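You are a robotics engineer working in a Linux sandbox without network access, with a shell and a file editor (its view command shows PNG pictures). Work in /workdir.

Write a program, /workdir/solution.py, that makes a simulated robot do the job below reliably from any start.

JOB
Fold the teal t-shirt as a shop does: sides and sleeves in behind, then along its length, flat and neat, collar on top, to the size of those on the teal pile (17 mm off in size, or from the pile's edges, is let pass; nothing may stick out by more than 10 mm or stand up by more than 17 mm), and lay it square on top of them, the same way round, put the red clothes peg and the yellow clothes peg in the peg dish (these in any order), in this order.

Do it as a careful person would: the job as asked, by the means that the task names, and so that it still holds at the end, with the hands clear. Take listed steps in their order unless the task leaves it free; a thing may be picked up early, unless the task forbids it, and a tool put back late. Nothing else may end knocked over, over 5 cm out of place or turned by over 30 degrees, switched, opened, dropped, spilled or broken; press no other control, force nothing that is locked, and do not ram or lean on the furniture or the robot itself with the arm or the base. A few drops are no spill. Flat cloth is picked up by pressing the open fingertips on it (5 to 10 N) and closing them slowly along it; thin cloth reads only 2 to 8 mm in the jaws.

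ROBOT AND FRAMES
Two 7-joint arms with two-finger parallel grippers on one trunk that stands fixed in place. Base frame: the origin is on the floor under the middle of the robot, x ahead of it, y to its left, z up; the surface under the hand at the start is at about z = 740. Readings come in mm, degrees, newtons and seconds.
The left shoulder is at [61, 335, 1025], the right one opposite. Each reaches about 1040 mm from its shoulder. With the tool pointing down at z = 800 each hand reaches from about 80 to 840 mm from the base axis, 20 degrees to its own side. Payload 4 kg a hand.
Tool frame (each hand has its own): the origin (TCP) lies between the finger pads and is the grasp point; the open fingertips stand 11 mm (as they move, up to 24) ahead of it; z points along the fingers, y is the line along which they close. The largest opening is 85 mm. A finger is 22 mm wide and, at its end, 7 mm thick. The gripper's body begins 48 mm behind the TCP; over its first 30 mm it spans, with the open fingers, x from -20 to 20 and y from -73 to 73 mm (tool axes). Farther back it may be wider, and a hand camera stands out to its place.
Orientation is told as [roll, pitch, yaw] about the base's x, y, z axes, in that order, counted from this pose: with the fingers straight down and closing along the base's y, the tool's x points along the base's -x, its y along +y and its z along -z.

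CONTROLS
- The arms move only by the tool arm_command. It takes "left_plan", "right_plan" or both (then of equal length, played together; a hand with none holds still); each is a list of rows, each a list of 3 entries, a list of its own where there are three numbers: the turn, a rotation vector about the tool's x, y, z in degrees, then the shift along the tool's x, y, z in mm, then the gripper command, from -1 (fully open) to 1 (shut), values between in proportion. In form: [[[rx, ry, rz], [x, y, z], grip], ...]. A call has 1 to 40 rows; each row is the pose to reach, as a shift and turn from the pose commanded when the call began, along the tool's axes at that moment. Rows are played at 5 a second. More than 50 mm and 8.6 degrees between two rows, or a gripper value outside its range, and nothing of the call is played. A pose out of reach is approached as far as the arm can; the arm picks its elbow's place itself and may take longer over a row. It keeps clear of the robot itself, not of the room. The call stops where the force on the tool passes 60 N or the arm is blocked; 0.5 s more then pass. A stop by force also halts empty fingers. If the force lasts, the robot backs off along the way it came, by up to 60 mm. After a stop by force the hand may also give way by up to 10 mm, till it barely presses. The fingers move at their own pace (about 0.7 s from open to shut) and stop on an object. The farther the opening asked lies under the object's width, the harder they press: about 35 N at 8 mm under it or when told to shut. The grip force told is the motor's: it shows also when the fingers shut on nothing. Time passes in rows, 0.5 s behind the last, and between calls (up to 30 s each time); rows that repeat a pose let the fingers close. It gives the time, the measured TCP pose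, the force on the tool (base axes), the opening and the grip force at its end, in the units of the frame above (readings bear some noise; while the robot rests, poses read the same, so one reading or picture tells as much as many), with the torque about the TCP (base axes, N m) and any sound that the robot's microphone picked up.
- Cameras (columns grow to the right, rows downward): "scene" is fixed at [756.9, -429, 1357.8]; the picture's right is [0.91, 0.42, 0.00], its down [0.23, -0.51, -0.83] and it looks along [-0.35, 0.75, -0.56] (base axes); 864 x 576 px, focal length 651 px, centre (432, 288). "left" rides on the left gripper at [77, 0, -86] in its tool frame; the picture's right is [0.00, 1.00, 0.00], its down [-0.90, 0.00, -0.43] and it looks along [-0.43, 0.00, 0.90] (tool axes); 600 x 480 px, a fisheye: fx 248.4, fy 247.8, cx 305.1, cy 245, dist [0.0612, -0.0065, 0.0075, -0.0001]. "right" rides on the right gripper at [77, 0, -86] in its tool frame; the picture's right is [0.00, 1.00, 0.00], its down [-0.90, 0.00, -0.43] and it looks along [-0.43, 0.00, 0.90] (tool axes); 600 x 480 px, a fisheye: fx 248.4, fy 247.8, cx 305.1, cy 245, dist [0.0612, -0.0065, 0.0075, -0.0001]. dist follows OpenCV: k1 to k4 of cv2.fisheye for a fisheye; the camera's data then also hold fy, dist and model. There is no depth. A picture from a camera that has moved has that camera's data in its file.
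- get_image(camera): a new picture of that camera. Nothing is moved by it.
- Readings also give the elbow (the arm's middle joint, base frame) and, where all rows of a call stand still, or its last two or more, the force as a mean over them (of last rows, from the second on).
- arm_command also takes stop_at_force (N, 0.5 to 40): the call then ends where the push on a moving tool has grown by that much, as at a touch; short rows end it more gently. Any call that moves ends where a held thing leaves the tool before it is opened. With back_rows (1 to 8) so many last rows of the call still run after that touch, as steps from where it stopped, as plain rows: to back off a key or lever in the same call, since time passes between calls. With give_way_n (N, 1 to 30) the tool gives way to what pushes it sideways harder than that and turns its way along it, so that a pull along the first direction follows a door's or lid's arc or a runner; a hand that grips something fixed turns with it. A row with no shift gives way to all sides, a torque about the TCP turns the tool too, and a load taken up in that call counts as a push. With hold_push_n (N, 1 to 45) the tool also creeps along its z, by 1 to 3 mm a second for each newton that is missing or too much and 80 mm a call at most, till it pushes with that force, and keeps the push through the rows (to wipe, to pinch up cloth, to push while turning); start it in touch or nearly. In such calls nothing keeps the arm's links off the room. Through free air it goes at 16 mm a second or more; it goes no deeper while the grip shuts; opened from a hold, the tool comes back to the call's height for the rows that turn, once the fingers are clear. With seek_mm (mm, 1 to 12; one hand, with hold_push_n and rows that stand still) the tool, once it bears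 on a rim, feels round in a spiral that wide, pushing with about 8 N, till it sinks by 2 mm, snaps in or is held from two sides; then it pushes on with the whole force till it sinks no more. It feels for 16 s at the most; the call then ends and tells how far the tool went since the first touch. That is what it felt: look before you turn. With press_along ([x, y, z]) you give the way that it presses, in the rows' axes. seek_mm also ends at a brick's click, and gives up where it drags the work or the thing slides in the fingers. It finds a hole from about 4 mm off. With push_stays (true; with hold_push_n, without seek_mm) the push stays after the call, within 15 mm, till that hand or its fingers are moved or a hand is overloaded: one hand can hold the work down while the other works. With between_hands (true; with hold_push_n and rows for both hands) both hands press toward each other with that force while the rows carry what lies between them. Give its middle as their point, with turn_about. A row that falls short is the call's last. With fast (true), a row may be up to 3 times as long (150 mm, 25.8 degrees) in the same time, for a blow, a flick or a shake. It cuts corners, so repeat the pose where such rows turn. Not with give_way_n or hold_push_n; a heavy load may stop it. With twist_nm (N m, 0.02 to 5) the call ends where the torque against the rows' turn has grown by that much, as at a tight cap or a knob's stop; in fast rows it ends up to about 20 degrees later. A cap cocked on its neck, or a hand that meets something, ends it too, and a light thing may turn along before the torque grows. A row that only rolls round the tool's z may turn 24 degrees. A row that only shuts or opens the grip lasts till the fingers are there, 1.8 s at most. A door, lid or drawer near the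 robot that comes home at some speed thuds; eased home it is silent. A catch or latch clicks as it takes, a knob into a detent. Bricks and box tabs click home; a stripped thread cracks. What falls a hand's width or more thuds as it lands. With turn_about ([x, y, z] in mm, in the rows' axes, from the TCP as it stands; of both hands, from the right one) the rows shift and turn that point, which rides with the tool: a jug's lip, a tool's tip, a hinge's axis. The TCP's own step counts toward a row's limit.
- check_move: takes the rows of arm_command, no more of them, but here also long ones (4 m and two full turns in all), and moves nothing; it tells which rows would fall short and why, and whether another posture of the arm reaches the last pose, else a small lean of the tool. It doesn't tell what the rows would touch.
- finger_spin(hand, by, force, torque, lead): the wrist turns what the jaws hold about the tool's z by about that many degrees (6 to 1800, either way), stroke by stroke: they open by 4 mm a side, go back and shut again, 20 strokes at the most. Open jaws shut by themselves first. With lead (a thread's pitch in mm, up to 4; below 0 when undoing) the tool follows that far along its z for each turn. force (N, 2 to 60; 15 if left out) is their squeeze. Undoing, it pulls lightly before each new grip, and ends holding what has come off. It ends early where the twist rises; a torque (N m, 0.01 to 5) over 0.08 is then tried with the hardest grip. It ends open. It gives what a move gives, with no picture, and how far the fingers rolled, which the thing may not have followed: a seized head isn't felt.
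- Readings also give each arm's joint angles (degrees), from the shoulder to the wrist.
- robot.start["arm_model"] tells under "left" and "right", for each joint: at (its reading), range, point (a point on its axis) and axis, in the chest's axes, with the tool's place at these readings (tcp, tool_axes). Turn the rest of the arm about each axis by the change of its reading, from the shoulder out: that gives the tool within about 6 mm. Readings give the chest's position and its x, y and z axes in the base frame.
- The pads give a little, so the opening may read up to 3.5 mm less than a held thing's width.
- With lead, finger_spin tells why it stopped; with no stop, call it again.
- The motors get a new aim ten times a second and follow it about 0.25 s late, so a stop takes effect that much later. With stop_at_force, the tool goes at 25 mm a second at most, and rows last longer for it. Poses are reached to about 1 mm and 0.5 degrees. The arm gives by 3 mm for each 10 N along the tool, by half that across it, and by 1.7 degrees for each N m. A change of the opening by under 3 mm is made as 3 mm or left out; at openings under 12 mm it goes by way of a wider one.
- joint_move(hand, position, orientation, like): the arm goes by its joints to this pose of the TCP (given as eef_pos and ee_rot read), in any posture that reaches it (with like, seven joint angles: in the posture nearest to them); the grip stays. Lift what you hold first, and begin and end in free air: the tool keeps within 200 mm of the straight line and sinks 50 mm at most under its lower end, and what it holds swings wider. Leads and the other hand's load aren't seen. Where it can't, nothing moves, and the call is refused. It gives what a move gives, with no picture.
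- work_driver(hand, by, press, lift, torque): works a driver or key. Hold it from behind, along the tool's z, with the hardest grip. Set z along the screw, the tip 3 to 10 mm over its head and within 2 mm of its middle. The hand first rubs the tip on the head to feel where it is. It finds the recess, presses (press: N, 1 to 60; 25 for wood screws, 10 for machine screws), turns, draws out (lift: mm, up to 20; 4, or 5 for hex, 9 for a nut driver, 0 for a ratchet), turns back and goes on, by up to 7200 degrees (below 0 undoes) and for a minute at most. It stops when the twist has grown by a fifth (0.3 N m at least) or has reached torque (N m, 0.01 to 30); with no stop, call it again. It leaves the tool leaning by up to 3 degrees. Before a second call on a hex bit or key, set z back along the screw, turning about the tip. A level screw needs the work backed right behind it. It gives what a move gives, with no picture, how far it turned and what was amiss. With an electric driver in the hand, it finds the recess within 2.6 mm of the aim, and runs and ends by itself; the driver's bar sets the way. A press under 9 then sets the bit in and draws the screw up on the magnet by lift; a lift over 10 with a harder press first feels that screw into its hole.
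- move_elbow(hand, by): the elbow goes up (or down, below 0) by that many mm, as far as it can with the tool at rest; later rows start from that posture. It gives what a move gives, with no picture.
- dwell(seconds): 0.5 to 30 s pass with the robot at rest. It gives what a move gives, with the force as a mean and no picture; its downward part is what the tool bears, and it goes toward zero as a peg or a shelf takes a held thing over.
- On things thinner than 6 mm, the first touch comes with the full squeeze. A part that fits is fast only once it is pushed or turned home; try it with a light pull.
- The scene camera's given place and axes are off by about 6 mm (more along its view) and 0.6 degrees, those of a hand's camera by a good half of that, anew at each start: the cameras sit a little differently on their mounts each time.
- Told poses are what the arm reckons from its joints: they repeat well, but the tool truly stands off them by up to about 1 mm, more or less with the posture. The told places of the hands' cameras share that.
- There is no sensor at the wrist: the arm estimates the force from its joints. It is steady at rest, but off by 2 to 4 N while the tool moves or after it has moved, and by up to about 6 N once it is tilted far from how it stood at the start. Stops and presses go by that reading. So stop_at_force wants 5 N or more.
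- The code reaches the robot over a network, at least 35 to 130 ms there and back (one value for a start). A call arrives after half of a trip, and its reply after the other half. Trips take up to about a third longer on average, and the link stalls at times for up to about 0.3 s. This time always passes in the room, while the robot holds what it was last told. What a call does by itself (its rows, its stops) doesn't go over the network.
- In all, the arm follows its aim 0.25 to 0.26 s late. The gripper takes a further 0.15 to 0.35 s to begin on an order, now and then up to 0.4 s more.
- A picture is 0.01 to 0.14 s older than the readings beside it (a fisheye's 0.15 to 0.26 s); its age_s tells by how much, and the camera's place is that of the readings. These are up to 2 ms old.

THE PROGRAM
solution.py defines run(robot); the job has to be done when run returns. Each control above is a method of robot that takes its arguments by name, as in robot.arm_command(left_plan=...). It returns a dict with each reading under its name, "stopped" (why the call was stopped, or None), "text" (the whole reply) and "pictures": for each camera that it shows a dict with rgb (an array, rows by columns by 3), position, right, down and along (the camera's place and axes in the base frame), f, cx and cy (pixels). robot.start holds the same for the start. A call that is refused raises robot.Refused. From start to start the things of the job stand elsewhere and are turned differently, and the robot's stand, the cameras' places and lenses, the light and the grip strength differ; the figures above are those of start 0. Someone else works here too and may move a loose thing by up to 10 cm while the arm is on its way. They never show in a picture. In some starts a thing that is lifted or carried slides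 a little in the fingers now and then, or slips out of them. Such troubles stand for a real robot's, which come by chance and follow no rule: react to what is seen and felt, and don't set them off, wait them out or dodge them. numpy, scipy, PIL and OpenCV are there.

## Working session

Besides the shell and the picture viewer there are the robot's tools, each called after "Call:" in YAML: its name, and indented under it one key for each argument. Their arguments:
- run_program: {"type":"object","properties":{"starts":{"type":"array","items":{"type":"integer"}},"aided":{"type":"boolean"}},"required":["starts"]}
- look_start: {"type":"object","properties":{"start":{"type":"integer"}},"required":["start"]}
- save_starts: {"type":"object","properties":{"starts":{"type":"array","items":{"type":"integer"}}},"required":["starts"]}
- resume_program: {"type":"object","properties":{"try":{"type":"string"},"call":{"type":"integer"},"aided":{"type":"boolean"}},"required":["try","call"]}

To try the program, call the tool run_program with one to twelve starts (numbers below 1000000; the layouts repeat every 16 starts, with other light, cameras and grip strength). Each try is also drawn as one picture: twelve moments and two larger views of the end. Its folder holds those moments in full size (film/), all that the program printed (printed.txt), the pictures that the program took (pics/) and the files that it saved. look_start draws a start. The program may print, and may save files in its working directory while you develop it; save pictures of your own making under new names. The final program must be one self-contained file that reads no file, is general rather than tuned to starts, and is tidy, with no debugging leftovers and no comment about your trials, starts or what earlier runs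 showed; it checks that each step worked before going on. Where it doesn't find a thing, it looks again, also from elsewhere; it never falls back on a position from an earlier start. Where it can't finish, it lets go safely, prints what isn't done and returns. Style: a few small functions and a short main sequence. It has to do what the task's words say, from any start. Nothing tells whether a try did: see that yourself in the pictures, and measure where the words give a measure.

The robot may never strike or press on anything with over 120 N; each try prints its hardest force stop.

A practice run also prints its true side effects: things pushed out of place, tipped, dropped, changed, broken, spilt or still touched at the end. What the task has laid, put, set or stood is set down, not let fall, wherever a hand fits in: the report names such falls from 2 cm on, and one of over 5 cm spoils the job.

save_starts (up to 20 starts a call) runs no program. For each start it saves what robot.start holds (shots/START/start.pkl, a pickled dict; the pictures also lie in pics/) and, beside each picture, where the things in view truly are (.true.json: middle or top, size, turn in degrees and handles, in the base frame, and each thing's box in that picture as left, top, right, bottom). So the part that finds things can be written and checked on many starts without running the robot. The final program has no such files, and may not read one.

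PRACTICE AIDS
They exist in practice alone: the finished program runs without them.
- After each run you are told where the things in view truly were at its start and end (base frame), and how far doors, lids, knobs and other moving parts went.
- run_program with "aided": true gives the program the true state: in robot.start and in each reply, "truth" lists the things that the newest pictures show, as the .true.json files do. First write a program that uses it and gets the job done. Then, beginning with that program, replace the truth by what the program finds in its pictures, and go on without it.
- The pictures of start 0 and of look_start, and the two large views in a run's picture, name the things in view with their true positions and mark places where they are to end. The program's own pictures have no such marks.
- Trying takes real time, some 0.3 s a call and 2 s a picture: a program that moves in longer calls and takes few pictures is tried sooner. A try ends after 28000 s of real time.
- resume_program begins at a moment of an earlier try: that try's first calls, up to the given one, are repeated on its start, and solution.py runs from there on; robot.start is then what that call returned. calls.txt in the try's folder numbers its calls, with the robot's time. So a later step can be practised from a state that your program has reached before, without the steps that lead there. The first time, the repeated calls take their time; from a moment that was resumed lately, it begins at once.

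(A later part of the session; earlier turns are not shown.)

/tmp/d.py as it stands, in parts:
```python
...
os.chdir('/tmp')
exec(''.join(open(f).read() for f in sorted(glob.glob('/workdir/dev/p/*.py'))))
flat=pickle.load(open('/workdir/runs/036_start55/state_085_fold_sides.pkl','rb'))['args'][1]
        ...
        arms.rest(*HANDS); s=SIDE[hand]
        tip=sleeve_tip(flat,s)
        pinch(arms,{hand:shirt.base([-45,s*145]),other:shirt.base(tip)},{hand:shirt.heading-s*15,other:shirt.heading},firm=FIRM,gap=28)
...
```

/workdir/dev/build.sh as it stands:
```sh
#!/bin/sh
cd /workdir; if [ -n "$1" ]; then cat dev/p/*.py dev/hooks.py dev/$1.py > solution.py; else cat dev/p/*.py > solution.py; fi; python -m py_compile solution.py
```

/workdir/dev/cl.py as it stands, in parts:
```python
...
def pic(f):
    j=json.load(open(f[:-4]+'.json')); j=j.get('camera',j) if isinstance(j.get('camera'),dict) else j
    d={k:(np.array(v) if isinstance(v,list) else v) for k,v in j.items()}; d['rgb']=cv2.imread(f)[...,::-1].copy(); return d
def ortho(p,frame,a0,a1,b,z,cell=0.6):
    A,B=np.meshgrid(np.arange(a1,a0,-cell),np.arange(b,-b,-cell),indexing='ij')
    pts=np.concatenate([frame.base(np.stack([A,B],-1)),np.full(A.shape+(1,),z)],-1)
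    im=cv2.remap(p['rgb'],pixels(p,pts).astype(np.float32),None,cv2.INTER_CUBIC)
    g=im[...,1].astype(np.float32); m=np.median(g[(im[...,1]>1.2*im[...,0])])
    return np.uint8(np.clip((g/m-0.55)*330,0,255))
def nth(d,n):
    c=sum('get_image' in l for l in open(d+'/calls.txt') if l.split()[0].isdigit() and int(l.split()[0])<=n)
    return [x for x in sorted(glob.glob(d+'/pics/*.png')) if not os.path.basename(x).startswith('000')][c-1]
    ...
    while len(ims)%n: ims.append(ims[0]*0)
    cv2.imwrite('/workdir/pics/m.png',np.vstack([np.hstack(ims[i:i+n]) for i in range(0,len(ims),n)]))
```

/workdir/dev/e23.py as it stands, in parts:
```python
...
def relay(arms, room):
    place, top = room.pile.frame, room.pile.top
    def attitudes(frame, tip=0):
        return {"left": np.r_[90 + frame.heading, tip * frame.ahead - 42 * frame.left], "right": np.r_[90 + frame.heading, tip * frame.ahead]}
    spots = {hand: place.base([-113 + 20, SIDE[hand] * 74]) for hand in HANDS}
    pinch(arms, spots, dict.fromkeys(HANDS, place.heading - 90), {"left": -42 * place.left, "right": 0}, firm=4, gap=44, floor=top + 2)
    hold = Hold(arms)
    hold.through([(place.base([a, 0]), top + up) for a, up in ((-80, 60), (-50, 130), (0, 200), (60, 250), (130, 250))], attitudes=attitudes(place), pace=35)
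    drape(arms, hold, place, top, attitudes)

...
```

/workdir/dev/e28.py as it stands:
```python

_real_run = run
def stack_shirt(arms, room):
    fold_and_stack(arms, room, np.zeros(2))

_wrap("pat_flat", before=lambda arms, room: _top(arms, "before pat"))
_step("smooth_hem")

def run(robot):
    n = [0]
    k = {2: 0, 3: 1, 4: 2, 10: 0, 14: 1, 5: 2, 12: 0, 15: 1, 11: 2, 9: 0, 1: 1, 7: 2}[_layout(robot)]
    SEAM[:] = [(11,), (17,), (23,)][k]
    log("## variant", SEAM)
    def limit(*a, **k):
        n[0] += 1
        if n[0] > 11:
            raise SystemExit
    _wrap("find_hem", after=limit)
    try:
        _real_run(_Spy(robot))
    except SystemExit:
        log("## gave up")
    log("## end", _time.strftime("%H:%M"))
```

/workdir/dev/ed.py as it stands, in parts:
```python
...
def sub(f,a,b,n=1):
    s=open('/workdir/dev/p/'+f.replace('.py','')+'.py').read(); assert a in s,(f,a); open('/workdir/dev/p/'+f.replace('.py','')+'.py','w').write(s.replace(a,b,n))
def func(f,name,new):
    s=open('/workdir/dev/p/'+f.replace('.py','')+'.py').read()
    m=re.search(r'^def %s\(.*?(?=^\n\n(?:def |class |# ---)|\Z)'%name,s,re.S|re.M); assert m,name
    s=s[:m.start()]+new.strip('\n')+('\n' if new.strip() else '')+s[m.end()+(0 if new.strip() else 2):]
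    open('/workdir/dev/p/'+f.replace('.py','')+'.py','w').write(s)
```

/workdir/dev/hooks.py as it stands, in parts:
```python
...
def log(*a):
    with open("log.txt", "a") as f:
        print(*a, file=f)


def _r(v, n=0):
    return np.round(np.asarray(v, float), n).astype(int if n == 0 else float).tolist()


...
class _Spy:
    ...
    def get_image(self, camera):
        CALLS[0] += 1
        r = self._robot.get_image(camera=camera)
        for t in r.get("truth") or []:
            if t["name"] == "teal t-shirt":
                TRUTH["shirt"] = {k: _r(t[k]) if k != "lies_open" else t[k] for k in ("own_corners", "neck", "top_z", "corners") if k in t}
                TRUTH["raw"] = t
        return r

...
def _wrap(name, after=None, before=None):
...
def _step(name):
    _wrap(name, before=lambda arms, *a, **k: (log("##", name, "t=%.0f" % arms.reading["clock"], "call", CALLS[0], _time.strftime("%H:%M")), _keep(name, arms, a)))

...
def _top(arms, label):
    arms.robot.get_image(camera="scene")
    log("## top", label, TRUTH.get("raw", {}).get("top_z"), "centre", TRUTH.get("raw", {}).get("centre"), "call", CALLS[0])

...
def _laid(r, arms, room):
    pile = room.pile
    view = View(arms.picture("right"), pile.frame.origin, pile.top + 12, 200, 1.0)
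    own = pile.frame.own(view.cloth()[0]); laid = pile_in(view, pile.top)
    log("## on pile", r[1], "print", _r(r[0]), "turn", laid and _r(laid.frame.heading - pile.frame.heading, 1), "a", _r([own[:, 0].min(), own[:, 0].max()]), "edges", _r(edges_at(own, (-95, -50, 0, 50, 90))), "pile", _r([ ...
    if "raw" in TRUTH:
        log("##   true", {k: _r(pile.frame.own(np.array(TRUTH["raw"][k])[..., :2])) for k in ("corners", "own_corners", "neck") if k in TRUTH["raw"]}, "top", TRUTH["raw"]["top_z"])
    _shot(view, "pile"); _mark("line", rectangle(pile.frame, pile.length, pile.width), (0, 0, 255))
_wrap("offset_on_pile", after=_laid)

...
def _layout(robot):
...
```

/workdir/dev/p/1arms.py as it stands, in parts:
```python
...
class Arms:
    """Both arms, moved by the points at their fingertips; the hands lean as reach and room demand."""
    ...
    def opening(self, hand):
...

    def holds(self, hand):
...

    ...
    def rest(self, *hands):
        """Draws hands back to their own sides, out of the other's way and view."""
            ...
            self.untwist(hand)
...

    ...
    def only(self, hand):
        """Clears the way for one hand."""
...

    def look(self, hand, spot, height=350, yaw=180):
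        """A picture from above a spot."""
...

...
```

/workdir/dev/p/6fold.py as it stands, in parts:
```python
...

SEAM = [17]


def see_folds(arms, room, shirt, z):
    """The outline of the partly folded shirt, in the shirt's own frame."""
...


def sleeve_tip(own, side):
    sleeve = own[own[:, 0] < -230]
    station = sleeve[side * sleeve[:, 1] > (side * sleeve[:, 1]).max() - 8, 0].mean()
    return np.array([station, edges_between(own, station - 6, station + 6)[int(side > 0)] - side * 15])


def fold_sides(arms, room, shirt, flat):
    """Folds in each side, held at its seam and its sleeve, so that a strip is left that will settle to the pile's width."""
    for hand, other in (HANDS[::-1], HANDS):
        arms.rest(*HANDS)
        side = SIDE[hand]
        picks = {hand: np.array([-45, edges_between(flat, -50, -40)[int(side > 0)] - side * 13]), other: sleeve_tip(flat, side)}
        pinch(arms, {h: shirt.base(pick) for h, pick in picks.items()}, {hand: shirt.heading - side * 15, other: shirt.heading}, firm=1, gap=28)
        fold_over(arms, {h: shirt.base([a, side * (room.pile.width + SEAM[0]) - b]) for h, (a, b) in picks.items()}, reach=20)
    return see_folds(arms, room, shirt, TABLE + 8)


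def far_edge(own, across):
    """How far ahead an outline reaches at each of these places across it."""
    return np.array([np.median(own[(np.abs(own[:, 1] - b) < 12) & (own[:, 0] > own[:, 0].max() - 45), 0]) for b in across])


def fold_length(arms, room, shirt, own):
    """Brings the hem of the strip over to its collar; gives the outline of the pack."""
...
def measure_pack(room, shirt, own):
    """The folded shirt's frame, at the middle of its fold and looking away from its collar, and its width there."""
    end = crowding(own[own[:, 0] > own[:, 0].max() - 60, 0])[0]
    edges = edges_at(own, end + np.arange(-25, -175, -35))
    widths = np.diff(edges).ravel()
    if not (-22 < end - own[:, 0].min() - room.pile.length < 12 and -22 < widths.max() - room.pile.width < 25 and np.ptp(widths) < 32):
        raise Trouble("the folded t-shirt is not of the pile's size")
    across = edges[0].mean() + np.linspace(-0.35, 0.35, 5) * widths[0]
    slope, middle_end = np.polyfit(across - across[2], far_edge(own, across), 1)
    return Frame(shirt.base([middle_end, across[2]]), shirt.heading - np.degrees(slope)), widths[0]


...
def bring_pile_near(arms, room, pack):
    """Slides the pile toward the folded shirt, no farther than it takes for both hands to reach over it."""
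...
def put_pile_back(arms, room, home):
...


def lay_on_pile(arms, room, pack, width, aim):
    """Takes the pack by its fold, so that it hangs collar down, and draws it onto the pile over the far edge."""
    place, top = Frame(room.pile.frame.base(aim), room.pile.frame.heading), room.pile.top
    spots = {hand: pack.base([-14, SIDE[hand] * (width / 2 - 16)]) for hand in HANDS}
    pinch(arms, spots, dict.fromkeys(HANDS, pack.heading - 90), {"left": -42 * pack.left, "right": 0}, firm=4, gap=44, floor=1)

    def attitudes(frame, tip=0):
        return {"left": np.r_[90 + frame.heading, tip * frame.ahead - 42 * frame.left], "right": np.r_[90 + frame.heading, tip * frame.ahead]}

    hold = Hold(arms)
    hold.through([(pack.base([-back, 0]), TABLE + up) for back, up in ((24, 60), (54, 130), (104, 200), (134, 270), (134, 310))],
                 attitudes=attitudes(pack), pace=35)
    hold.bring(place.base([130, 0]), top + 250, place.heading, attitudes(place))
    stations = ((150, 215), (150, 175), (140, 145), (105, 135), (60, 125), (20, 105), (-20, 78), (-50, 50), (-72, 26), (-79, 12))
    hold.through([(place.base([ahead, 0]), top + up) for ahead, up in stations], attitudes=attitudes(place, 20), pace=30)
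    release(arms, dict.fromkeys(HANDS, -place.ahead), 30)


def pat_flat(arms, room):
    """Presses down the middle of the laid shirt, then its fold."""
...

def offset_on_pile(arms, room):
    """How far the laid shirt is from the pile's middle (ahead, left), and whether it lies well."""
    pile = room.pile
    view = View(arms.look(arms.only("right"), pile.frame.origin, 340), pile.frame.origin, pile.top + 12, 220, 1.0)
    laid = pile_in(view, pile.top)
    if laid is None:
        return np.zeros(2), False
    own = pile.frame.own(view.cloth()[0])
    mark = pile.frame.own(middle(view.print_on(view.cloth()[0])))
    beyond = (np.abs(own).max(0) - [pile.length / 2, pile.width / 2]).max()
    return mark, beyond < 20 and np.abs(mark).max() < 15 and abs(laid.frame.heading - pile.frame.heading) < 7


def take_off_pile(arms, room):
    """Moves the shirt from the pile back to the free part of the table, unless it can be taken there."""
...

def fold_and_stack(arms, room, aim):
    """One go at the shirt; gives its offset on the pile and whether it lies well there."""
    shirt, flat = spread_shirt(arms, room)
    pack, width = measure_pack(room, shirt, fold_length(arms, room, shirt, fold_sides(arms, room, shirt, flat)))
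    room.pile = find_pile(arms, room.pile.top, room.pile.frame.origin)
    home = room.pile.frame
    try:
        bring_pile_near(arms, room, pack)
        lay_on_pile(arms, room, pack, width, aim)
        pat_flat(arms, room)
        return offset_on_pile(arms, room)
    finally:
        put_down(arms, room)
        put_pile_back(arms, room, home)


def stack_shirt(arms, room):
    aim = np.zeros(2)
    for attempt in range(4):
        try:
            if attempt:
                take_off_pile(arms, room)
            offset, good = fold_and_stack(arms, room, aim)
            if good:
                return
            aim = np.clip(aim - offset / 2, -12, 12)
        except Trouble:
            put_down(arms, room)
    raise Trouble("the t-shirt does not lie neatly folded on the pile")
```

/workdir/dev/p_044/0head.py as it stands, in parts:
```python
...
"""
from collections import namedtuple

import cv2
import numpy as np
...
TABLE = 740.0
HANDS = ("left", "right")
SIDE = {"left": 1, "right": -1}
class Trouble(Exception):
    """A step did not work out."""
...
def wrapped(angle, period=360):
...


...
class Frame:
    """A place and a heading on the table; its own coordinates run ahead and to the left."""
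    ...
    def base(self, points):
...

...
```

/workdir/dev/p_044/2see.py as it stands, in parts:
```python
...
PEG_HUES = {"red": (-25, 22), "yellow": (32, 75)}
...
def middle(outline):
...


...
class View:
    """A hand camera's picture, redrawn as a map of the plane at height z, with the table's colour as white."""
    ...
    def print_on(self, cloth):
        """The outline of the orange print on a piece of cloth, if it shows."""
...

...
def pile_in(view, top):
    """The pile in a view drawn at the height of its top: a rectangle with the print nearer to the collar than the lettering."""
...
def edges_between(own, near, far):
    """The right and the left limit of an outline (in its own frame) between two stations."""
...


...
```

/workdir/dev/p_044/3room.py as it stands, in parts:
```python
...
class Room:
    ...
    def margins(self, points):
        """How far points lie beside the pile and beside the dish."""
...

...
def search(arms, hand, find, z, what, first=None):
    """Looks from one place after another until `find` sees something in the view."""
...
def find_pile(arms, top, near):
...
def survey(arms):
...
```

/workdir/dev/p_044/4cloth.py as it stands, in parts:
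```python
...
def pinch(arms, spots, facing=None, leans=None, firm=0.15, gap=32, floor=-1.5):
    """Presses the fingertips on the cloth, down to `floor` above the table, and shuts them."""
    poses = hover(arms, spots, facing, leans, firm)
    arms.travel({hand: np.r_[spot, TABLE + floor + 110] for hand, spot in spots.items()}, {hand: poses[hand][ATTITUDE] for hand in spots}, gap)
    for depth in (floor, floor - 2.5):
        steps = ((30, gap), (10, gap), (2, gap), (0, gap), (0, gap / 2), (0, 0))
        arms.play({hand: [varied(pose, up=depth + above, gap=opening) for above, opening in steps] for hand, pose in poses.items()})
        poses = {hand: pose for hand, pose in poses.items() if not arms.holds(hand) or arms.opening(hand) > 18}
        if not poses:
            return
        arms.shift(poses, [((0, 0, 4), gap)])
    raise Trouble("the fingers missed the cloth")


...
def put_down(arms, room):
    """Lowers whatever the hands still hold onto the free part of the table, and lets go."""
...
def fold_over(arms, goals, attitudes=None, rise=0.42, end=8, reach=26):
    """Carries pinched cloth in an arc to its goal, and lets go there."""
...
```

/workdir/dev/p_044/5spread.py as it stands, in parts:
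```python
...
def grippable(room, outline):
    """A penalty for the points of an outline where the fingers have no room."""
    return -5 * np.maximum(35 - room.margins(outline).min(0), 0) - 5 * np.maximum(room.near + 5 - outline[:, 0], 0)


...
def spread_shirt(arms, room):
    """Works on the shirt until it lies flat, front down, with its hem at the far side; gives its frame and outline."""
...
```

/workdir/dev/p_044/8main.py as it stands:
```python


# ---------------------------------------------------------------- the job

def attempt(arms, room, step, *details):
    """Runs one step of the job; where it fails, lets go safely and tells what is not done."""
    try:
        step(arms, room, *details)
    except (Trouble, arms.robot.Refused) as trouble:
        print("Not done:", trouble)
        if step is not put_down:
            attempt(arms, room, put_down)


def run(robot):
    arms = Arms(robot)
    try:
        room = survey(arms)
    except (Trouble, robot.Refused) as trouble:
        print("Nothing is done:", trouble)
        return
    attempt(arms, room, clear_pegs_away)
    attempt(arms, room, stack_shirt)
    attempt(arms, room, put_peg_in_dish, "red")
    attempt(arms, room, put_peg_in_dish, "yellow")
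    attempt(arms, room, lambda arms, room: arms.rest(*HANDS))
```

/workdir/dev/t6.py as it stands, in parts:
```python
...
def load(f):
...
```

```bash
cd /workdir; python - <<'E'
exec(open('dev/ed.py').read())
sub('6fold',"\nSEAM = [17]\n\n","")
func('6fold','sleeve_tip','''def sleeve_spot(room, shirt, flat, side):
    """A spot to pinch near the end of a sleeve, as far out as there is room for the fingers."""
    sleeve = flat[flat[:, 0] < -230]
    station = sleeve[side * sleeve[:, 1] > (side * sleeve[:, 1]).max() - 8, 0].mean()
    end = edges_between(flat, station - 6, station + 6)[int(side > 0)]
    spots = np.array([(station, end - side * inside) for inside in range(15, 75, 5)])
    return spots[np.argmax(np.minimum(room.margins(shirt.base(spots)).min(0), 45))]
''')
func('6fold','fold_sides','''def fold_sides(arms, room, shirt, flat):
    """Folds in each side, held at its seam and its sleeve. The strip is left narrower at the hem, which spreads again underneath."""
    for hand, other in (HANDS[::-1], HANDS):
        side = SIDE[hand]
        seam, sleeve = np.array([-45, edges_between(flat, -50, -40)[int(side > 0)] - side * 13]), sleeve_spot(room, shirt, flat, side)
        arms.rest(*HANDS)
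        pinch(arms, {hand: shirt.base(seam), other: shirt.base(sleeve)}, {hand: shirt.heading - side * 15, other: shirt.heading}, firm=1, gap=28)
        fold_over(arms, {hand: shirt.base(seam * [1, -1] + [0, side * (room.pile.width - 2)]),
                         other: shirt.base(sleeve * [1, -1] + [0, side * (room.pile.width + 24)])}, reach=20)
    return see_folds(arms, room, shirt, TABLE + 8)
''')
func('6fold','far_edge','''def far_edge(own, across):
    """How far ahead an outline reaches at each of these places across it."""
    bands = [own[np.argsort(np.abs(own[:, 1] - b))[:24], 0] for b in across]
    return np.array([np.median(band[band > band.max() - 20]) for band in bands])
''')
sub('6fold',"-22 < widths.max() - room.pile.width < 25 and np.ptp(widths) < 32","-5 < widths.max() - room.pile.width < 25 and widths.min() > room.pile.width - 14")
sub('6fold',"def lay_on_pile(arms, room, pack, width, aim):","def lay_on_pile(arms, room, pack, width):")
sub('6fold',"place, top = Frame(room.pile.frame.base(aim), room.pile.frame.heading), room.pile.top","place, top = room.pile.frame, room.pile.top")
func('6fold','offset_on_pile','''def lies_square(arms, room):
    """Whether the laid shirt lies front up in the pile's middle, the same way round, with nothing of it far beyond the pile's edges."""
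    pile = room.pile
    view = View(arms.look(arms.only("right"), pile.frame.origin, 340), pile.frame.origin, pile.top + 12, 220, 1.0)
    laid = pile_in(view, pile.top)
    if laid is None:
        return False
    cloth = view.cloth()[0]
    own, mark, sides = pile.frame.own(cloth), view.print_on(cloth), np.array([pile.length, pile.width])
    return (mark is not None and np.abs(pile.frame.own(middle(mark))).max() < 14 and abs(wrapped(laid.frame.heading - pile.frame.heading)) < 6
            and all(np.abs(own).max(0) < sides / 2 + 19) and all(np.ptp(own, axis=0) < sides + 25))
''')
func('6fold','fold_and_stack','''def fold_and_stack(arms, room):
    """One go at the shirt; tells whether it lies well on the pile."""
    shirt, flat = spread_shirt(arms, room)
    strip = fold_sides(arms, room, shirt, flat)
    pack, width = measure_pack(room, shirt, fold_length(arms, room, shirt, strip))
    room.pile = find_pile(arms, room.pile.top, room.pile.frame.origin)
    home = room.pile.frame
    try:
        bring_pile_near(arms, room, pack)
        lay_on_pile(arms, room, pack, width)
        pat_flat(arms, room)
        return lies_square(arms, room)
    finally:
        put_down(arms, room)
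        put_pile_back(arms, room, home)
''')
func('6fold','stack_shirt','''def stack_shirt(arms, room):
    for again in range(6):
        try:
            if again:
                take_off_pile(arms, room)
            if fold_and_stack(arms, room):
                return
        except (Trouble, arms.robot.Refused):
            put_down(arms, room)
    raise Trouble("it did not come out neat")
''')
sub('5spread',"np.maximum(35 - room.margins","np.maximum(42 - room.margins")
sub('4cloth',"    for depth in (floor, floor - 2.5):","    for depth, least in ((floor, 1.4), (floor - 2.5, 0.6)):")
sub('4cloth',"if not arms.holds(hand) or arms.opening(hand) > 18}","if not (arms.holds(hand) and least < arms.opening(hand) < 18)}")
sub('0head',"from collections import namedtuple\n","from collections import namedtuple\nfrom contextlib import suppress\n")
open('dev/p/8main.py','w').write('''

# ---------------------------------------------------------------- the job

def attempt(arms, room, what, step, *details):
    """Runs one step of the job; where it fails, tells what is not done and lets go safely."""
    try:
        step(arms, room, *details)
    except (Trouble, arms.robot.Refused) as trouble:
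        print(f"Not done: {what} ({trouble})")
        with suppress(Trouble, arms.robot.Refused):
            put_down(arms, room)


def run(robot):
    arms = Arms(robot)
    try:
        room = survey(arms)
    except (Trouble, robot.Refused) as trouble:
        print(f"Not done: the whole job ({trouble})")
        return
    attempt(arms, room, "making room for the t-shirt", clear_pegs_away)
    attempt(arms, room, "folding the t-shirt onto the pile", stack_shirt)
    for colour in PEG_HUES:
        attempt(arms, room, f"putting the {colour} peg in the dish", put_peg_in_dish, colour)
    with suppress(Trouble, robot.Refused):
        arms.rest(*HANDS)
''')
h=open('dev/hooks.py').read()
h=h.replace('''log("## on pile", r[1], "print", _r(r[0]), "turn"''','''mark = view.print_on(view.cloth()[0])
    log("## on pile", r, "print", None if mark is None else _r(pile.frame.own(middle(mark))), "b", _r([own[:, 1].min(), own[:, 1].max()]), "turn"''').replace('_wrap("offset_on_pile", after=_laid)','_wrap("lies_square", after=_laid)')
open('dev/hooks.py','w').write(h)
open('dev/e30.py','w').write('''
_real_run = run
_wrap("pat_flat", before=lambda arms, room: _top(arms, "before pat"))
_step("smooth_hem")

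def run(robot):
    global lies_square
    n, goes, check = [0], [0], lies_square
    force = _layout(robot) in (2, 5, 7, 3)
    def counted(arms, room):
        good = check(arms, room)
        goes[0] += 1
        return goes[0] > 1 or (good and not force)
    lies_square = counted
    def limit(*a, **k):
        n[0] += 1
        if n[0] > 19:
            raise SystemExit
    _wrap("find_hem", after=limit)
    try:
        _real_run(_Spy(robot))
    except SystemExit:
        log("## gave up")
    log("## end", _time.strftime("%H:%M"))
''')
E
sed -n 1,22p dev/p/6fold.py; sh dev/build.sh e30; python dev/lint.py
cat > /tmp/t.py <<'E'
import glob,pickle,numpy as np
exec(''.join(open(f).read() for f in sorted(glob.glob('/workdir/dev/p/*.py'))))
def old(own, across):
    return np.array([np.median(own[(np.abs(own[:, 1] - b) < 12) & (own[:, 0] > own[:, 0].max() - 45), 0]) for b in across])
for f in sorted(glob.glob('/workdir/runs/046*/state_*fold_length.pkl')):
    own=pickle.load(open(f,'rb'))['args'][1]; hem=far_edge(own,[0])[0]
    ac=np.r_[0,edges_between(own, hem - 25, hem - 8)[::-1] - [23, -23]]
    print(old(own,ac).round(),far_edge(own,ac).round())
E
python /tmp/t.py; sed -i 's/sleeve_tip(flat,s)/sleeve_spot(room,shirt,flat,s)/' /tmp/d.py; python /tmp/d.py 1 | tail -6
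```

```text
# ---------------------------------------------------------------- folding

def see_folds(arms, room, shirt, z):
    """The outline of the partly folded shirt, in the shirt's own frame."""
    return shirt.own(see_shirt(arms, room, shirt.base([-LENGTH / 2 + 30, 0]), z)[1])


def sleeve_spot(room, shirt, flat, side):
    """A spot to pinch near the end of a sleeve, as far out as there is room for the fingers."""
    sleeve = flat[flat[:, 0] < -230]
    station = sleeve[side * sleeve[:, 1] > (side * sleeve[:, 1]).max() - 8, 0].mean()
    end = edges_between(flat, station - 6, station + 6)[int(side > 0)]
    spots = np.array([(station, end - side * inside) for inside in range(15, 75, 5)])
    return spots[np.argmax(np.minimum(room.margins(shirt.base(spots)).min(0), 45))]


def fold_sides(arms, room, shirt, flat):
    """Folds in each side, held at its seam and its sleeve. The strip is left narrower at the hem, which spreads again underneath."""
    for hand, other in (HANDS[::-1], HANDS):
        side = SIDE[hand]
undefined set()
unused []
[ 6. 10. 12.] [ 6. 10. 12.]
[3. 3. 5.] [3. 3. 5.]
[1. 1. 1.] [1. 1. 1.]
[4. 2. 5.] [4. 2. 5.]
[-2.  3.  0.] [-2.  3.  0.]
[ 8.  7. 10.] [ 8.  7. 10.]
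[ 3. -1.  3.] [ 3. -1.  3.]
[-1. -4.  0.] [-1. -4.  0.]
[5. 5. 8.] [5. 5. 8.]
[ 3. -0.  5.] [ 3. -0.  5.]
044_start111 [754. -65.] 0 [([[16,12,3],[1,12,0]],90),99,([[-26,11,-5],[5,18,2]],93),95]
044_start108 [ 750. -121.] 0 [([[16,12,3],[-17,11,-3]],88),100,([[-26,11,-5],[6,18,2]],93),91]
044_start137 [ 806. -156.] 0 [([[13,18,4],[-19,20,-7]],93),113,([[-31,15,-9],[5,24,2]],95),100]
044_start158 [ 750. -158.] 0 [([[13,20,5],[-23,14,-6]],92),96,([[-28,11,-6],[9,18,3]],94),94]
044_start113 [ 804. -167.] 0 [([[12,18,4],[-25,19,-9]],96),114,([[-37,14,-11],[9,21,3]],92),75]
044_start123 [ 750. -237.] 0 [([[16,17,5],[-40,25,-21]],97),134,([[-38,14,-11],[7,15,2]],90),83]
```

Call:
run_program:
  starts: [162,163,164,170,174,165,172,175,171,169,161,167]
  aided: true

```text
start 162: the program ran to its end; ended at 940 s after 318 calls; force stops 0; side effects: none; picture: runs/047_start162/film.png
truly, at the start (base frame, mm): teal t-shirt middle [566.0, 77.0, 766.0], its own corners (two of the hem, then the upper outer ends) [[585.0, 78.0, 741.0], [531.0, 117.0, 741.0], [497.0, 142.0, 745.0], [656.0, 36.0, 741.0]], the middle of its top edge [520.0, 182.0, 741.0], 24% lying open; clothes peg middle [453.0, 376.0, 747.0], turned 45.0 degrees; dish top [643.0, 417.0, 747.0], turned -53.0 degrees; clothes peg middle [417.0, 499.0, 747.0], turned 130.0 degrees; peg dish middle [643.0, 417.0, 761.0], turned -53.0 degrees
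truly, at the end (base frame, mm): teal t-shirt middle [482.0, 57.0, 751.0], its own corners (two of the hem, then the upper outer ends) [[372.0, 232.0, 742.0], [499.0, 128.0, 741.0], [365.0, -172.0, 753.0], [654.0, 178.0, 748.0]], the middle of its top edge [573.0, -71.0, 742.0], 58% lying open; clothes peg middle [453.0, 376.0, 747.0], turned 45.0 degrees; dish top [643.0, 417.0, 747.0], turned -53.0 degrees; clothes peg middle [417.0, 499.0, 747.0], turned 130.0 degrees; peg dish middle [643.0, 417.0, 761.0], turned -53.0 degrees

start 163: the program ran to its end; ended at 971 s after 325 calls; force stops 0; side effects: none; picture: runs/047_start163/film.png
truly, at the start (base frame, mm): teal t-shirt middle [543.0, -102.0, 766.0], its own corners (two of the hem, then the upper outer ends) [[562.0, -107.0, 741.0], [521.0, -54.0, 741.0], [494.0, -21.0, 745.0], [618.0, -167.0, 741.0]], the middle of its top edge [528.0, 12.0, 741.0], 24% lying open; clothes peg middle [462.0, 229.0, 747.0], turned 34.0 degrees; dish top [624.0, 329.0, 747.0], turned -124.0 degrees; clothes peg middle [328.0, 382.0, 747.0], turned -129.0 degrees; peg dish middle [624.0, 329.0, 761.0], turned -124.0 degrees
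truly, at the end (base frame, mm): teal t-shirt middle [547.0, 17.0, 745.0], its own corners (two of the hem, then the upper outer ends) [[746.0, 154.0, 752.0], [747.0, -146.0, 756.0], [431.0, -200.0, 747.0], [424.0, 185.0, 755.0]], the middle of its top edge [350.0, 32.0, 743.0], 86% lying open; clothes peg middle [459.0, 322.0, 747.0], turned -1.0 degrees; dish top [624.0, 329.0, 747.0], turned -124.0 degrees; clothes peg middle [328.0, 382.0, 747.0], turned -129.0 degrees; peg dish middle [624.0, 329.0, 761.0], turned -124.0 degrees

start 164: the program ran to its end; ended at 782 s after 298 calls; force stops 0; side effects: none; picture: runs/047_start164/film.png
truly, at the start (base frame, mm): teal t-shirt middle [549.0, -172.0, 766.0], its own corners (two of the hem, then the upper outer ends) [[568.0, -171.0, 741.0], [516.0, -130.0, 741.0], [483.0, -104.0, 745.0], [638.0, -216.0, 741.0]], the middle of its top edge [507.0, -65.0, 741.0], 24% lying open; clothes peg middle [395.0, 103.0, 747.0], turned 13.0 degrees; dish top [608.0, 227.0, 747.0], turned -107.0 degrees; clothes peg middle [408.0, 193.0, 747.0], turned 41.0 degrees; peg dish middle [608.0, 227.0, 761.0], turned -107.0 degrees; folded teal t-shirt middle [444.0, -521.0, 792.0], turned -103.0 degrees; folded teal t-shirt middle [449.0, -524.0, 771.0], turned -102.0 degrees; folded teal t-shirt middle [442.0, -527.0, 750.0], turned -104.0 degrees
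truly, at the end (base frame, mm): teal t-shirt middle [443.0, -518.0, 814.0], its own corners (two of the hem, then the upper outer ends) [[571.0, -453.0, 814.0], [528.0, -592.0, 810.0], [448.0, -531.0, 807.0], [507.0, -532.0, 810.0]], the middle of its top edge [546.0, -549.0, 806.0], 29% lying open; clothes peg middle [613.0, 239.0, 754.0], turned 0.0 degrees; dish top [614.0, 256.0, 747.0], turned -111.0 degrees; clothes peg middle [615.0, 272.0, 756.0], turned -7.0 degrees; folded teal t-shirt middle [444.0, -521.0, 792.0], turned -103.0 degrees; folded teal t-shirt middle [449.0, -524.0, 771.0], turned -102.0 degrees; folded teal t-shirt middle [442.0, -527.0, 750.0], turned -104.0 degrees; peg dish middle [614.0, 256.0, 761.0], turned -111.0 degrees

start 170: the program ran to its end; ended at 810 s after 317 calls; force stops 0; side effects: none; picture: runs/047_start170/film.png
truly, at the start (base frame, mm): teal t-shirt middle [579.0, -41.0, 766.0], its own corners (two of the hem, then the upper outer ends) [[595.0, -52.0, 741.0], [576.0, 12.0, 741.0], [563.0, 52.0, 745.0], [626.0, -128.0, 741.0]], the middle of its top edge [606.0, 70.0, 741.0], 24% lying open; clothes peg middle [487.0, 287.0, 747.0], turned -90.0 degrees; dish top [666.0, 310.0, 747.0], turned -88.0 degrees; clothes peg middle [424.0, 460.0, 747.0], turned -66.0 degrees; peg dish middle [666.0, 310.0, 761.0], turned -88.0 degrees
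truly, at the end (base frame, mm): teal t-shirt middle [615.0, -497.0, 814.0], its own corners (two of the hem, then the upper outer ends) [[717.0, -439.0, 808.0], [705.0, -550.0, 810.0], [652.0, -564.0, 818.0], [678.0, -465.0, 808.0]], the middle of its top edge [727.0, -498.0, 803.0], 29% lying open; clothes peg middle [666.0, 293.0, 754.0], turned -1.0 degrees; dish top [667.0, 310.0, 747.0], turned -88.0 degrees; clothes peg middle [666.0, 324.0, 754.0], turned -1.0 degrees; folded teal t-shirt middle [615.0, -499.0, 792.0], turned -91.0 degrees; peg dish middle [667.0, 310.0, 761.0], turned -88.0 degrees

start 174: the program ran to its end; ended at 1045 s after 376 calls; force stops 0; side effects: none; picture: runs/047_start174/film.png
truly, at the start (base frame, mm): teal t-shirt middle [531.0, -285.0, 766.0], its own corners (two of the hem, then the upper outer ends) [[549.0, -290.0, 741.0], [509.0, -236.0, 741.0], [484.0, -203.0, 745.0], [604.0, -351.0, 741.0]], the middle of its top edge [518.0, -171.0, 741.0], 24% lying open; clothes peg middle [537.0, -11.0, 747.0], turned -150.0 degrees; dish top [623.0, 127.0, 747.0], turned -55.0 degrees; clothes peg middle [300.0, 86.0, 747.0], turned 128.0 degrees; peg dish middle [623.0, 127.0, 761.0], turned -55.0 degrees; folded teal t-shirt middle [488.0, -633.0, 792.0], turned -94.0 degrees
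truly, at the end (base frame, mm): teal t-shirt middle [463.0, -631.0, 814.0], its own corners (two of the hem, then the upper outer ends) [[555.0, -584.0, 808.0], [536.0, -701.0, 809.0], [492.0, -625.0, 818.0], [508.0, -660.0, 807.0]], the middle of its top edge [580.0, -643.0, 804.0], 30% lying open; clothes peg middle [623.0, 108.0, 754.0], turned 176.0 degrees; dish top [622.0, 125.0, 747.0], turned -55.0 degrees; clothes peg middle [621.0, 140.0, 754.0], turned -178.0 degrees; folded teal t-shirt middle [469.0, -636.0, 792.0], turned -96.0 degrees; folded teal t-shirt middle [476.0, -637.0, 771.0], turned -96.0 degrees; folded teal t-shirt middle [475.0, -636.0, 750.0], turned -96.0 degrees

start 165: the program ran to its end; ended at 679 s after 255 calls; force stops 0; side effects: none; picture: runs/047_start165/film.png
truly, at the start (base frame, mm): teal t-shirt middle [416.0, 34.0, 766.0], its own corners (two of the hem, then the upper outer ends) [[433.0, 27.0, 741.0], [403.0, 86.0, 741.0], [384.0, 123.0, 745.0], [478.0, -43.0, 741.0]], the middle of its top edge [423.0, 149.0, 741.0], 24% lying open; clothes peg middle [282.0, 321.0, 747.0], turned 61.0 degrees; dish top [422.0, 362.0, 747.0], turned -57.0 degrees; clothes peg middle [311.0, 523.0, 747.0], turned -28.0 degrees; peg dish middle [422.0, 362.0, 761.0], turned -57.0 degrees
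truly, at the end (base frame, mm): teal t-shirt middle [420.0, -358.0, 815.0], its own corners (two of the hem, then the upper outer ends) [[530.0, -351.0, 810.0], [497.0, -456.0, 813.0], [477.0, -399.0, 811.0], [434.0, -323.0, 812.0]], the middle of its top edge [515.0, -404.0, 805.0], 27% lying open; clothes peg middle [420.0, 346.0, 754.0], turned -1.0 degrees; dish top [422.0, 362.0, 747.0], turned -57.0 degrees; clothes peg middle [420.0, 376.0, 754.0], turned 0.0 degrees; folded teal t-shirt middle [425.0, -363.0, 792.0], turned -114.0 degrees; folded teal t-shirt middle [431.0, -358.0, 771.0], turned -113.0 degrees; peg dish middle [422.0, 362.0, 761.0], turned -57.0 degrees

start 172: the program ran to its end; ended at 843 s after 278 calls; force stops 0; side effects: none; picture: runs/047_start172/film.png
truly, at the start (base frame, mm): teal t-shirt middle [581.0, -142.0, 766.0], its own corners (two of the hem, then the upper outer ends) [[597.0, -152.0, 741.0], [575.0, -89.0, 741.0], [560.0, -50.0, 745.0], [632.0, -227.0, 741.0]], the middle of its top edge [602.0, -29.0, 741.0], 24% lying open; clothes peg middle [403.0, 134.0, 747.0], turned -125.0 degrees; dish top [653.0, 126.0, 747.0], turned -107.0 degrees; clothes peg middle [373.0, 359.0, 747.0], turned -178.0 degrees; peg dish middle [653.0, 126.0, 761.0], turned -107.0 degrees
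truly, at the end (base frame, mm): teal t-shirt middle [542.0, -90.0, 746.0], its own corners (two of the hem, then the upper outer ends) [[744.0, 9.0, 751.0], [752.0, -260.0, 744.0], [417.0, -237.0, 741.0], [449.0, 55.0, 742.0]], the middle of its top edge [354.0, -71.0, 742.0], 87% lying open; clothes peg middle [400.0, 197.0, 747.0], turned 180.0 degrees; dish top [653.0, 126.0, 747.0], turned -107.0 degrees; clothes peg middle [373.0, 359.0, 747.0], turned -178.0 degrees

start 175: the program ran to its end; ended at 835 s after 315 calls; force stops 0; side effects: none; picture: runs/047_start175/film.png
truly, at the start (base frame, mm): teal t-shirt middle [557.0, -162.0, 766.0], its own corners (two of the hem, then the upper outer ends) [[575.0, -168.0, 741.0], [539.0, -112.0, 741.0], [515.0, -77.0, 745.0], [625.0, -233.0, 741.0]], the middle of its top edge [552.0, -47.0, 741.0], 24% lying open; clothes peg middle [390.0, 31.0, 747.0], turned 24.0 degrees; dish top [689.0, 220.0, 747.0], turned -59.0 degrees; clothes peg middle [472.0, 171.0, 747.0], turned -28.0 degrees; peg dish middle [689.0, 220.0, 761.0], turned -59.0 degrees
truly, at the end (base frame, mm): teal t-shirt middle [649.0, -442.0, 815.0], its own corners (two of the hem, then the upper outer ends) [[700.0, -350.0, 809.0], [754.0, -483.0, 804.0], [737.0, -458.0, 817.0], [689.0, -381.0, 810.0]], the middle of its top edge [754.0, -394.0, 803.0], 30% lying open; clothes peg middle [690.0, 206.0, 754.0], turned -1.0 degrees; dish top [690.0, 221.0, 747.0], turned -60.0 degrees; clothes peg middle [693.0, 233.0, 757.0], turned 1.0 degrees; folded teal t-shirt middle [646.0, -441.0, 792.0], turned -62.0 degrees; folded teal t-shirt middle [648.0, -439.0, 771.0], turned -61.0 degrees; folded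 teal t-shirt middle [646.0, -447.0, 750.0], turned -64.0 degrees; peg dish middle [690.0, 221.0, 761.0], turned -60.0 degrees

start 171: the program ran to its end; ended at 475 s after 184 calls; force stops 0; side effects: none; picture: runs/047_start171/film.png
truly, at the start (base frame, mm): teal t-shirt middle [425.0, -211.0, 766.0], its own corners (two of the hem, then the upper outer ends) [[443.0, -214.0, 741.0], [400.0, -163.0, 741.0], [372.0, -132.0, 745.0], [503.0, -271.0, 741.0]], the middle of its top edge [404.0, -98.0, 741.0], 24% lying open; clothes peg middle [279.0, 66.0, 747.0], turned -66.0 degrees; dish top [484.0, 90.0, 747.0], turned -106.0 degrees; clothes peg middle [384.0, 235.0, 747.0], turned -26.0 degrees; peg dish middle [484.0, 90.0, 761.0], turned -106.0 degrees
truly, at the end (base frame, mm): teal t-shirt middle [459.0, -642.0, 814.0], its own corners (two of the hem, then the upper outer ends) [[525.0, -552.0, 811.0], [570.0, -654.0, 809.0], [500.0, -618.0, 817.0], [513.0, -637.0, 807.0]], the middle of its top edge [565.0, -605.0, 804.0], 29% lying open; clothes peg middle [485.0, 72.0, 754.0], turned 0.0 degrees; dish top [486.0, 88.0, 747.0], turned -108.0 degrees; clothes peg middle [485.0, 103.0, 754.0], turned -2.0 degrees; folded teal t-shirt middle [463.0, -634.0, 771.0], turned -64.0 degrees

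start 169: the program ran to its end; ended at 597 s after 243 calls; force stops 0; side effects: none; picture: runs/047_start169/film.png
truly, at the start (base frame, mm): teal t-shirt middle [614.0, -313.0, 766.0], its own corners (two of the hem, then the upper outer ends) [[630.0, -324.0, 741.0], [610.0, -260.0, 741.0], [597.0, -220.0, 745.0], [662.0, -400.0, 741.0]], the middle of its top edge [639.0, -201.0, 741.0], 24% lying open; clothes peg middle [472.0, -68.0, 747.0], turned 143.0 degrees; dish top [652.0, 130.0, 747.0], turned -69.0 degrees; clothes peg middle [524.0, 135.0, 747.0], turned -99.0 degrees; peg dish middle [652.0, 130.0, 761.0], turned -69.0 degrees
truly, at the end (base frame, mm): teal t-shirt middle [566.0, -645.0, 813.0], its own corners (two of the hem, then the upper outer ends) [[676.0, -628.0, 809.0], [645.0, -709.0, 805.0], [613.0, -671.0, 815.0], [591.0, -671.0, 809.0]], the middle of its top edge [675.0, -693.0, 801.0], 30% lying open; clothes peg middle [653.0, 110.0, 754.0], turned 178.0 degrees; dish top [653.0, 127.0, 747.0], turned -69.0 degrees; clothes peg middle [653.0, 141.0, 754.0], turned 0.0 degrees; folded teal t-shirt middle [568.0, -647.0, 792.0], turned -111.0 degrees; folded teal t-shirt middle [575.0, -635.0, 750.0], turned -109.0 degrees

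start 161: the program ran to its end; ended at 1058 s after 348 calls; force stops 0; side effects: none; picture: runs/047_start161/film.png
truly, at the start (base frame, mm): teal t-shirt middle [646.0, -252.0, 766.0], its own corners (two of the hem, then the upper outer ends) [[665.0, -251.0, 741.0], [611.0, -212.0, 741.0], [576.0, -188.0, 745.0], [736.0, -292.0, 741.0]], the middle of its top edge [599.0, -147.0, 741.0], 24% lying open; clothes peg middle [550.0, -60.0, 747.0], turned -25.0 degrees; dish top [741.0, 118.0, 747.0], turned -108.0 degrees; clothes peg middle [525.0, 164.0, 747.0], turned -98.0 degrees; peg dish middle [741.0, 118.0, 761.0], turned -108.0 degrees; folded teal t-shirt middle [616.0, -579.0, 792.0], turned -71.0 degrees
truly, at the end (base frame, mm): teal t-shirt middle [474.0, -207.0, 760.0], its own corners (two of the hem, then the upper outer ends) [[606.0, -185.0, 746.0], [469.0, -340.0, 760.0], [494.0, -154.0, 751.0], [420.0, -14.0, 744.0]], the middle of its top edge [562.0, -198.0, 750.0], 28% lying open; clothes peg middle [631.0, 218.0, 747.0], turned 0.0 degrees; dish top [741.0, 118.0, 747.0], turned -108.0 degrees; clothes peg middle [525.0, 164.0, 747.0], turned -98.0 degrees

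start 167: the program ran to its end; ended at 916 s after 317 calls; force stops 0; side effects: none; picture: runs/047_start167/film.png
truly, at the start (base frame, mm): teal t-shirt middle [392.0, 24.0, 766.0], its own corners (two of the hem, then the upper outer ends) [[411.0, 24.0, 741.0], [358.0, 65.0, 741.0], [324.0, 90.0, 745.0], [481.0, -19.0, 741.0]], the middle of its top edge [348.0, 130.0, 741.0], 24% lying open; clothes peg middle [343.0, 257.0, 747.0], turned 159.0 degrees; dish top [588.0, 356.0, 747.0], turned -92.0 degrees; clothes peg middle [329.0, 536.0, 747.0], turned 33.0 degrees; peg dish middle [588.0, 356.0, 761.0], turned -92.0 degrees
truly, at the end (base frame, mm): teal t-shirt middle [523.0, 24.0, 745.0], its own corners (two of the hem, then the upper outer ends) [[749.0, -123.0, 742.0], [739.0, 173.0, 741.0], [446.0, 181.0, 741.0], [422.0, -127.0, 741.0]], the middle of its top edge [319.0, 27.0, 742.0], 91% lying open; clothes peg middle [370.0, 339.0, 747.0], turned 180.0 degrees; dish top [588.0, 356.0, 747.0], turned -92.0 degrees; clothes peg middle [329.0, 536.0, 747.0], turned 33.0 degrees; peg dish middle [588.0, 356.0, 761.0], turned -92.0 degrees
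```

```bash
cd /workdir; cat > dev/q4.py <<'E'
import sys,re,ast,numpy as np
run=sys.argv[1]
AB={'take_both_ends':'B','take_new_tip':'t','lay_by_hem':'H','smooth_hem':'s','fold_sides':'[S','fold_length':'L','lay_on_pile':'P','take_off_pile':'<off>','slide_pile':'~'}
for k in sys.argv[2].split(','):
    L=open(f'/workdir/runs/{run}_start{k}/log.txt').read().split('\n')
    out='';nf=0;last=None
    for i,l in enumerate(L):
        w=l.split()
        if len(w)>1 and w[0]=='##' and w[1] in AB: out+=AB[w[1]]; last=w[1]
        if l.startswith('## folds'):
            e=np.array(ast.literal_eval(l.split('edges')[1].strip())); a=ast.literal_eval(l.split(' a ')[1].split('edges')[0].strip())
            out+=' %d:%s '%(a[1]-a[0],str(np.diff(e).ravel()[[1,3,5]].tolist()).replace(', ',','))
        if l.startswith('## on pile'):
            e=np.array(ast.literal_eval(l.split('edges')[1].split('pile')[0].strip()))
            out+=' '+l[11:].split('edges')[0].replace(', ',',')+str(np.diff(e).ravel().tolist()).replace(', ',',')+(' top'+L[i+1].split('top')[-1] if 'true' in L[i+1] else '')+'\n     '
        if l.startswith('## TROUBLE') and not L[i-1].startswith('## TROUBLE'): out+=' !(%s: %s) '%(w[3],' '.join(w[4:])[:28])
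        if l.startswith('## gave'): out+=' GAVE UP'
    print(k,out)
E
python dev/q4.py 047 162,163,164,170,174,165,172,175,171,169,161,167
```

```text
162 BtH[S 430:[166,162,142] L 217:[168,166,168]  !(measure_pack: the folded t-shirt is not of) <off>BtttBtttHHHsH[S 432:[168,162,138] L 208:[174,174,176] P True print [-6,6] b [-99,104] turn 3.7 a [-109,118] [172,175,191,203,198] top 834.0
     <off>B GAVE UP
163 BtttHHH !(carry: the cloth was lost or an arm) HsHH[S 435:[184,176,161] L 212:[188,184,188] ~P False print [-5,3] b [-103,108] turn -0.1 a [-106,123] [180,186,198,207,210] top 832.0
     ~<off>BHBtHHH GAVE UP
164 BtHHHs[S 434:[188,180,160] L 212:[192,188,188] P False print [-14,11] b [-99,108] turn 4.6 a [-115,115] [188,192,201,206,196] top 835.0
     <off>BtH[S 429:[180,176,160] L 217:[193,182,184] P False print [-4,-1] b [-108,106] turn -2.2 a [-109,116] [177,183,196,209,212] top 836.0
     
170 BttH[S 438:[172,174,168] L 216:[184,184,178] ~~P False print [4,5] b [-103,108] turn 3.4 a [-111,123] [177,184,195,206,207] top 833.0
     ~<off>BtH[S 440:[175,174,158] L 213:[177,174,182] ~P True print [4,5] b [-97,106] turn 1.3 a [-111,119] [176,179,185,198,198] top 834.0
     ~
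174 BttHHH[S 442:[178,170,146] L 229:[182,180,176] ~P False print [-12,-21] b [-104,97] turn 1.7 a [-116,115] [180,182,191,200,197] top 837.0
     ~<off>BttHHHs[S 432:[186,180,158] L 214:[194,192,192] ~P True print [1,10] b [-97,107] turn 2.4 a [-114,120] [187,192,199,203,199] top 839.0
     ~
165 BtH[S 432:[169,159,139] L 211:[174,172,173] P False print [-2,-13] b [-99,99] turn 2.4 a [-113,116] [177,179,194,197,187] top 832.0
     <off>BtH[S 434:[173,168,147] L 213:[182,173,177] P True print [-8,-6] b [-99,102] turn 4.3 a [-113,115] [171,175,184,194,197] top 834.0
     
172 BtHHHsH[S 434:[178,170,152] L 223:[179,180,180] P False print [-8,2] b [-107,109] turn -0.4 a [-112,113] [182,185,200,215,210] top 833.0
     <off>BtHHHHsHsHs GAVE UP
175 BttHHHs[S 435:[174,176,152] L 210:[188,188,184] P False print [-7,-3] b [-120,102] turn 1.9 a [-111,119] [178,191,207,218,221] top 835.0
     <off>BttH[S 431:[172,176,160] L 217:[180,178,184] P False print [16,0] b [-103,100] turn -0.9 a [-108,122] [179,182,190,202,190] top 837.0
     
171 BtHHH[S 440:[184,176,152] L 215:[186,184,186] ~P True print [-4,-6] b [-105,100] turn -2.6 a [-112,119] [188,189,198,204,205] top 835.0
     ~
169 BttHHHs[S 436:[191,177,145] L 216:[194,191,187] ~~P True print [-4,-6] b [-99,106] turn 2.1 a [-114,120] [188,193,199,201,197] top 833.0
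     ~
161 BtHBtHHHs[S 431:[187,183,169] L 213:[186,196,191] ~P False print [1,12] b [-104,104] turn -3.1 a [-112,121] [185,192,198,207,200] top 839.0
     ~<off>BtttHHH[S 424:[163,154,137] L 206:[164,167,170]  !(measure_pack: the folded t-shirt is not of) <off>B GAVE UP
167 BtH[S 434:[168,162,130] L 218:[172,176,174]  !(measure_pack: the folded t-shirt is not of) <off>BttHBtH[S 439:[169,162,134] L 213:[169,172,176]  !(measure_pack: the folded t-shirt is not of) <off>BttHBtH GAVE UP
```

```bash
cd /workdir; cat > dev/pl.py <<'E'
import sys,re,ast; sys.path.insert(0,'/workdir/dev')
from cl import *
ims=[]
for r in sys.argv[1].split(','):
    run,k=r.split(':'); d=f'/workdir/runs/{run}_start{k}'
    L=open(d+'/log.txt').read().split('\n'); call=None
    for i,l in enumerate(L):
        if l.startswith('## pat_flat'): call=int(l.split('call')[1].split()[0])
        if l.startswith('## on pile'):
            p=ast.literal_eval(l.split('pile')[-1].strip())
            calls=[x.split() for x in open(d+'/calls.txt') if x.split()[0].isdigit()]
            n=next(int(c[0]) for c in calls if int(c[0])>call and 'get_image' in ' '.join(c))
            fr=Frame(p[:2],p[2]); im=cv2.cvtColor(ortho(pic(nth(d,n)),fr,-135,140,130,814,0.8),cv2.COLOR_GRAY2BGR)
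            px=lambda a,b:(int((130-b)/0.8),int((140-a)/0.8))
            for a,b in ((114.5,94.5),(114.5,-94.5),(-114.5,94.5),(-114.5,-94.5)): cv2.drawMarker(im,px(a,b),(0,0,255),0,10,1)
            if 'true' in L[i+1]:
                t=ast.literal_eval(re.search(r'\{.*\}',L[i+1]).group(0))
                for j,q in enumerate(t['own_corners']): cv2.circle(im,px(*q),3,(255,0,0) if j<2 else (0,160,0),-1)
            cv2.putText(im,k,(5,338),0,0.6,(0,0,255),2); ims.append(im)
n=int(sys.argv[2]) if len(sys.argv)>2 else 5
while len(ims)%n: ims.append(ims[0]*0)
cv2.imwrite('/workdir/pics/m.png',np.vstack([np.hstack(ims[i:i+n]) for i in range(0,len(ims),n)]))
E
python dev/pl.py 047:163,047:164,047:170,047:174,047:165,047:172,047:175,047:171,047:169,047:161 5
```

```text
(no output)
```

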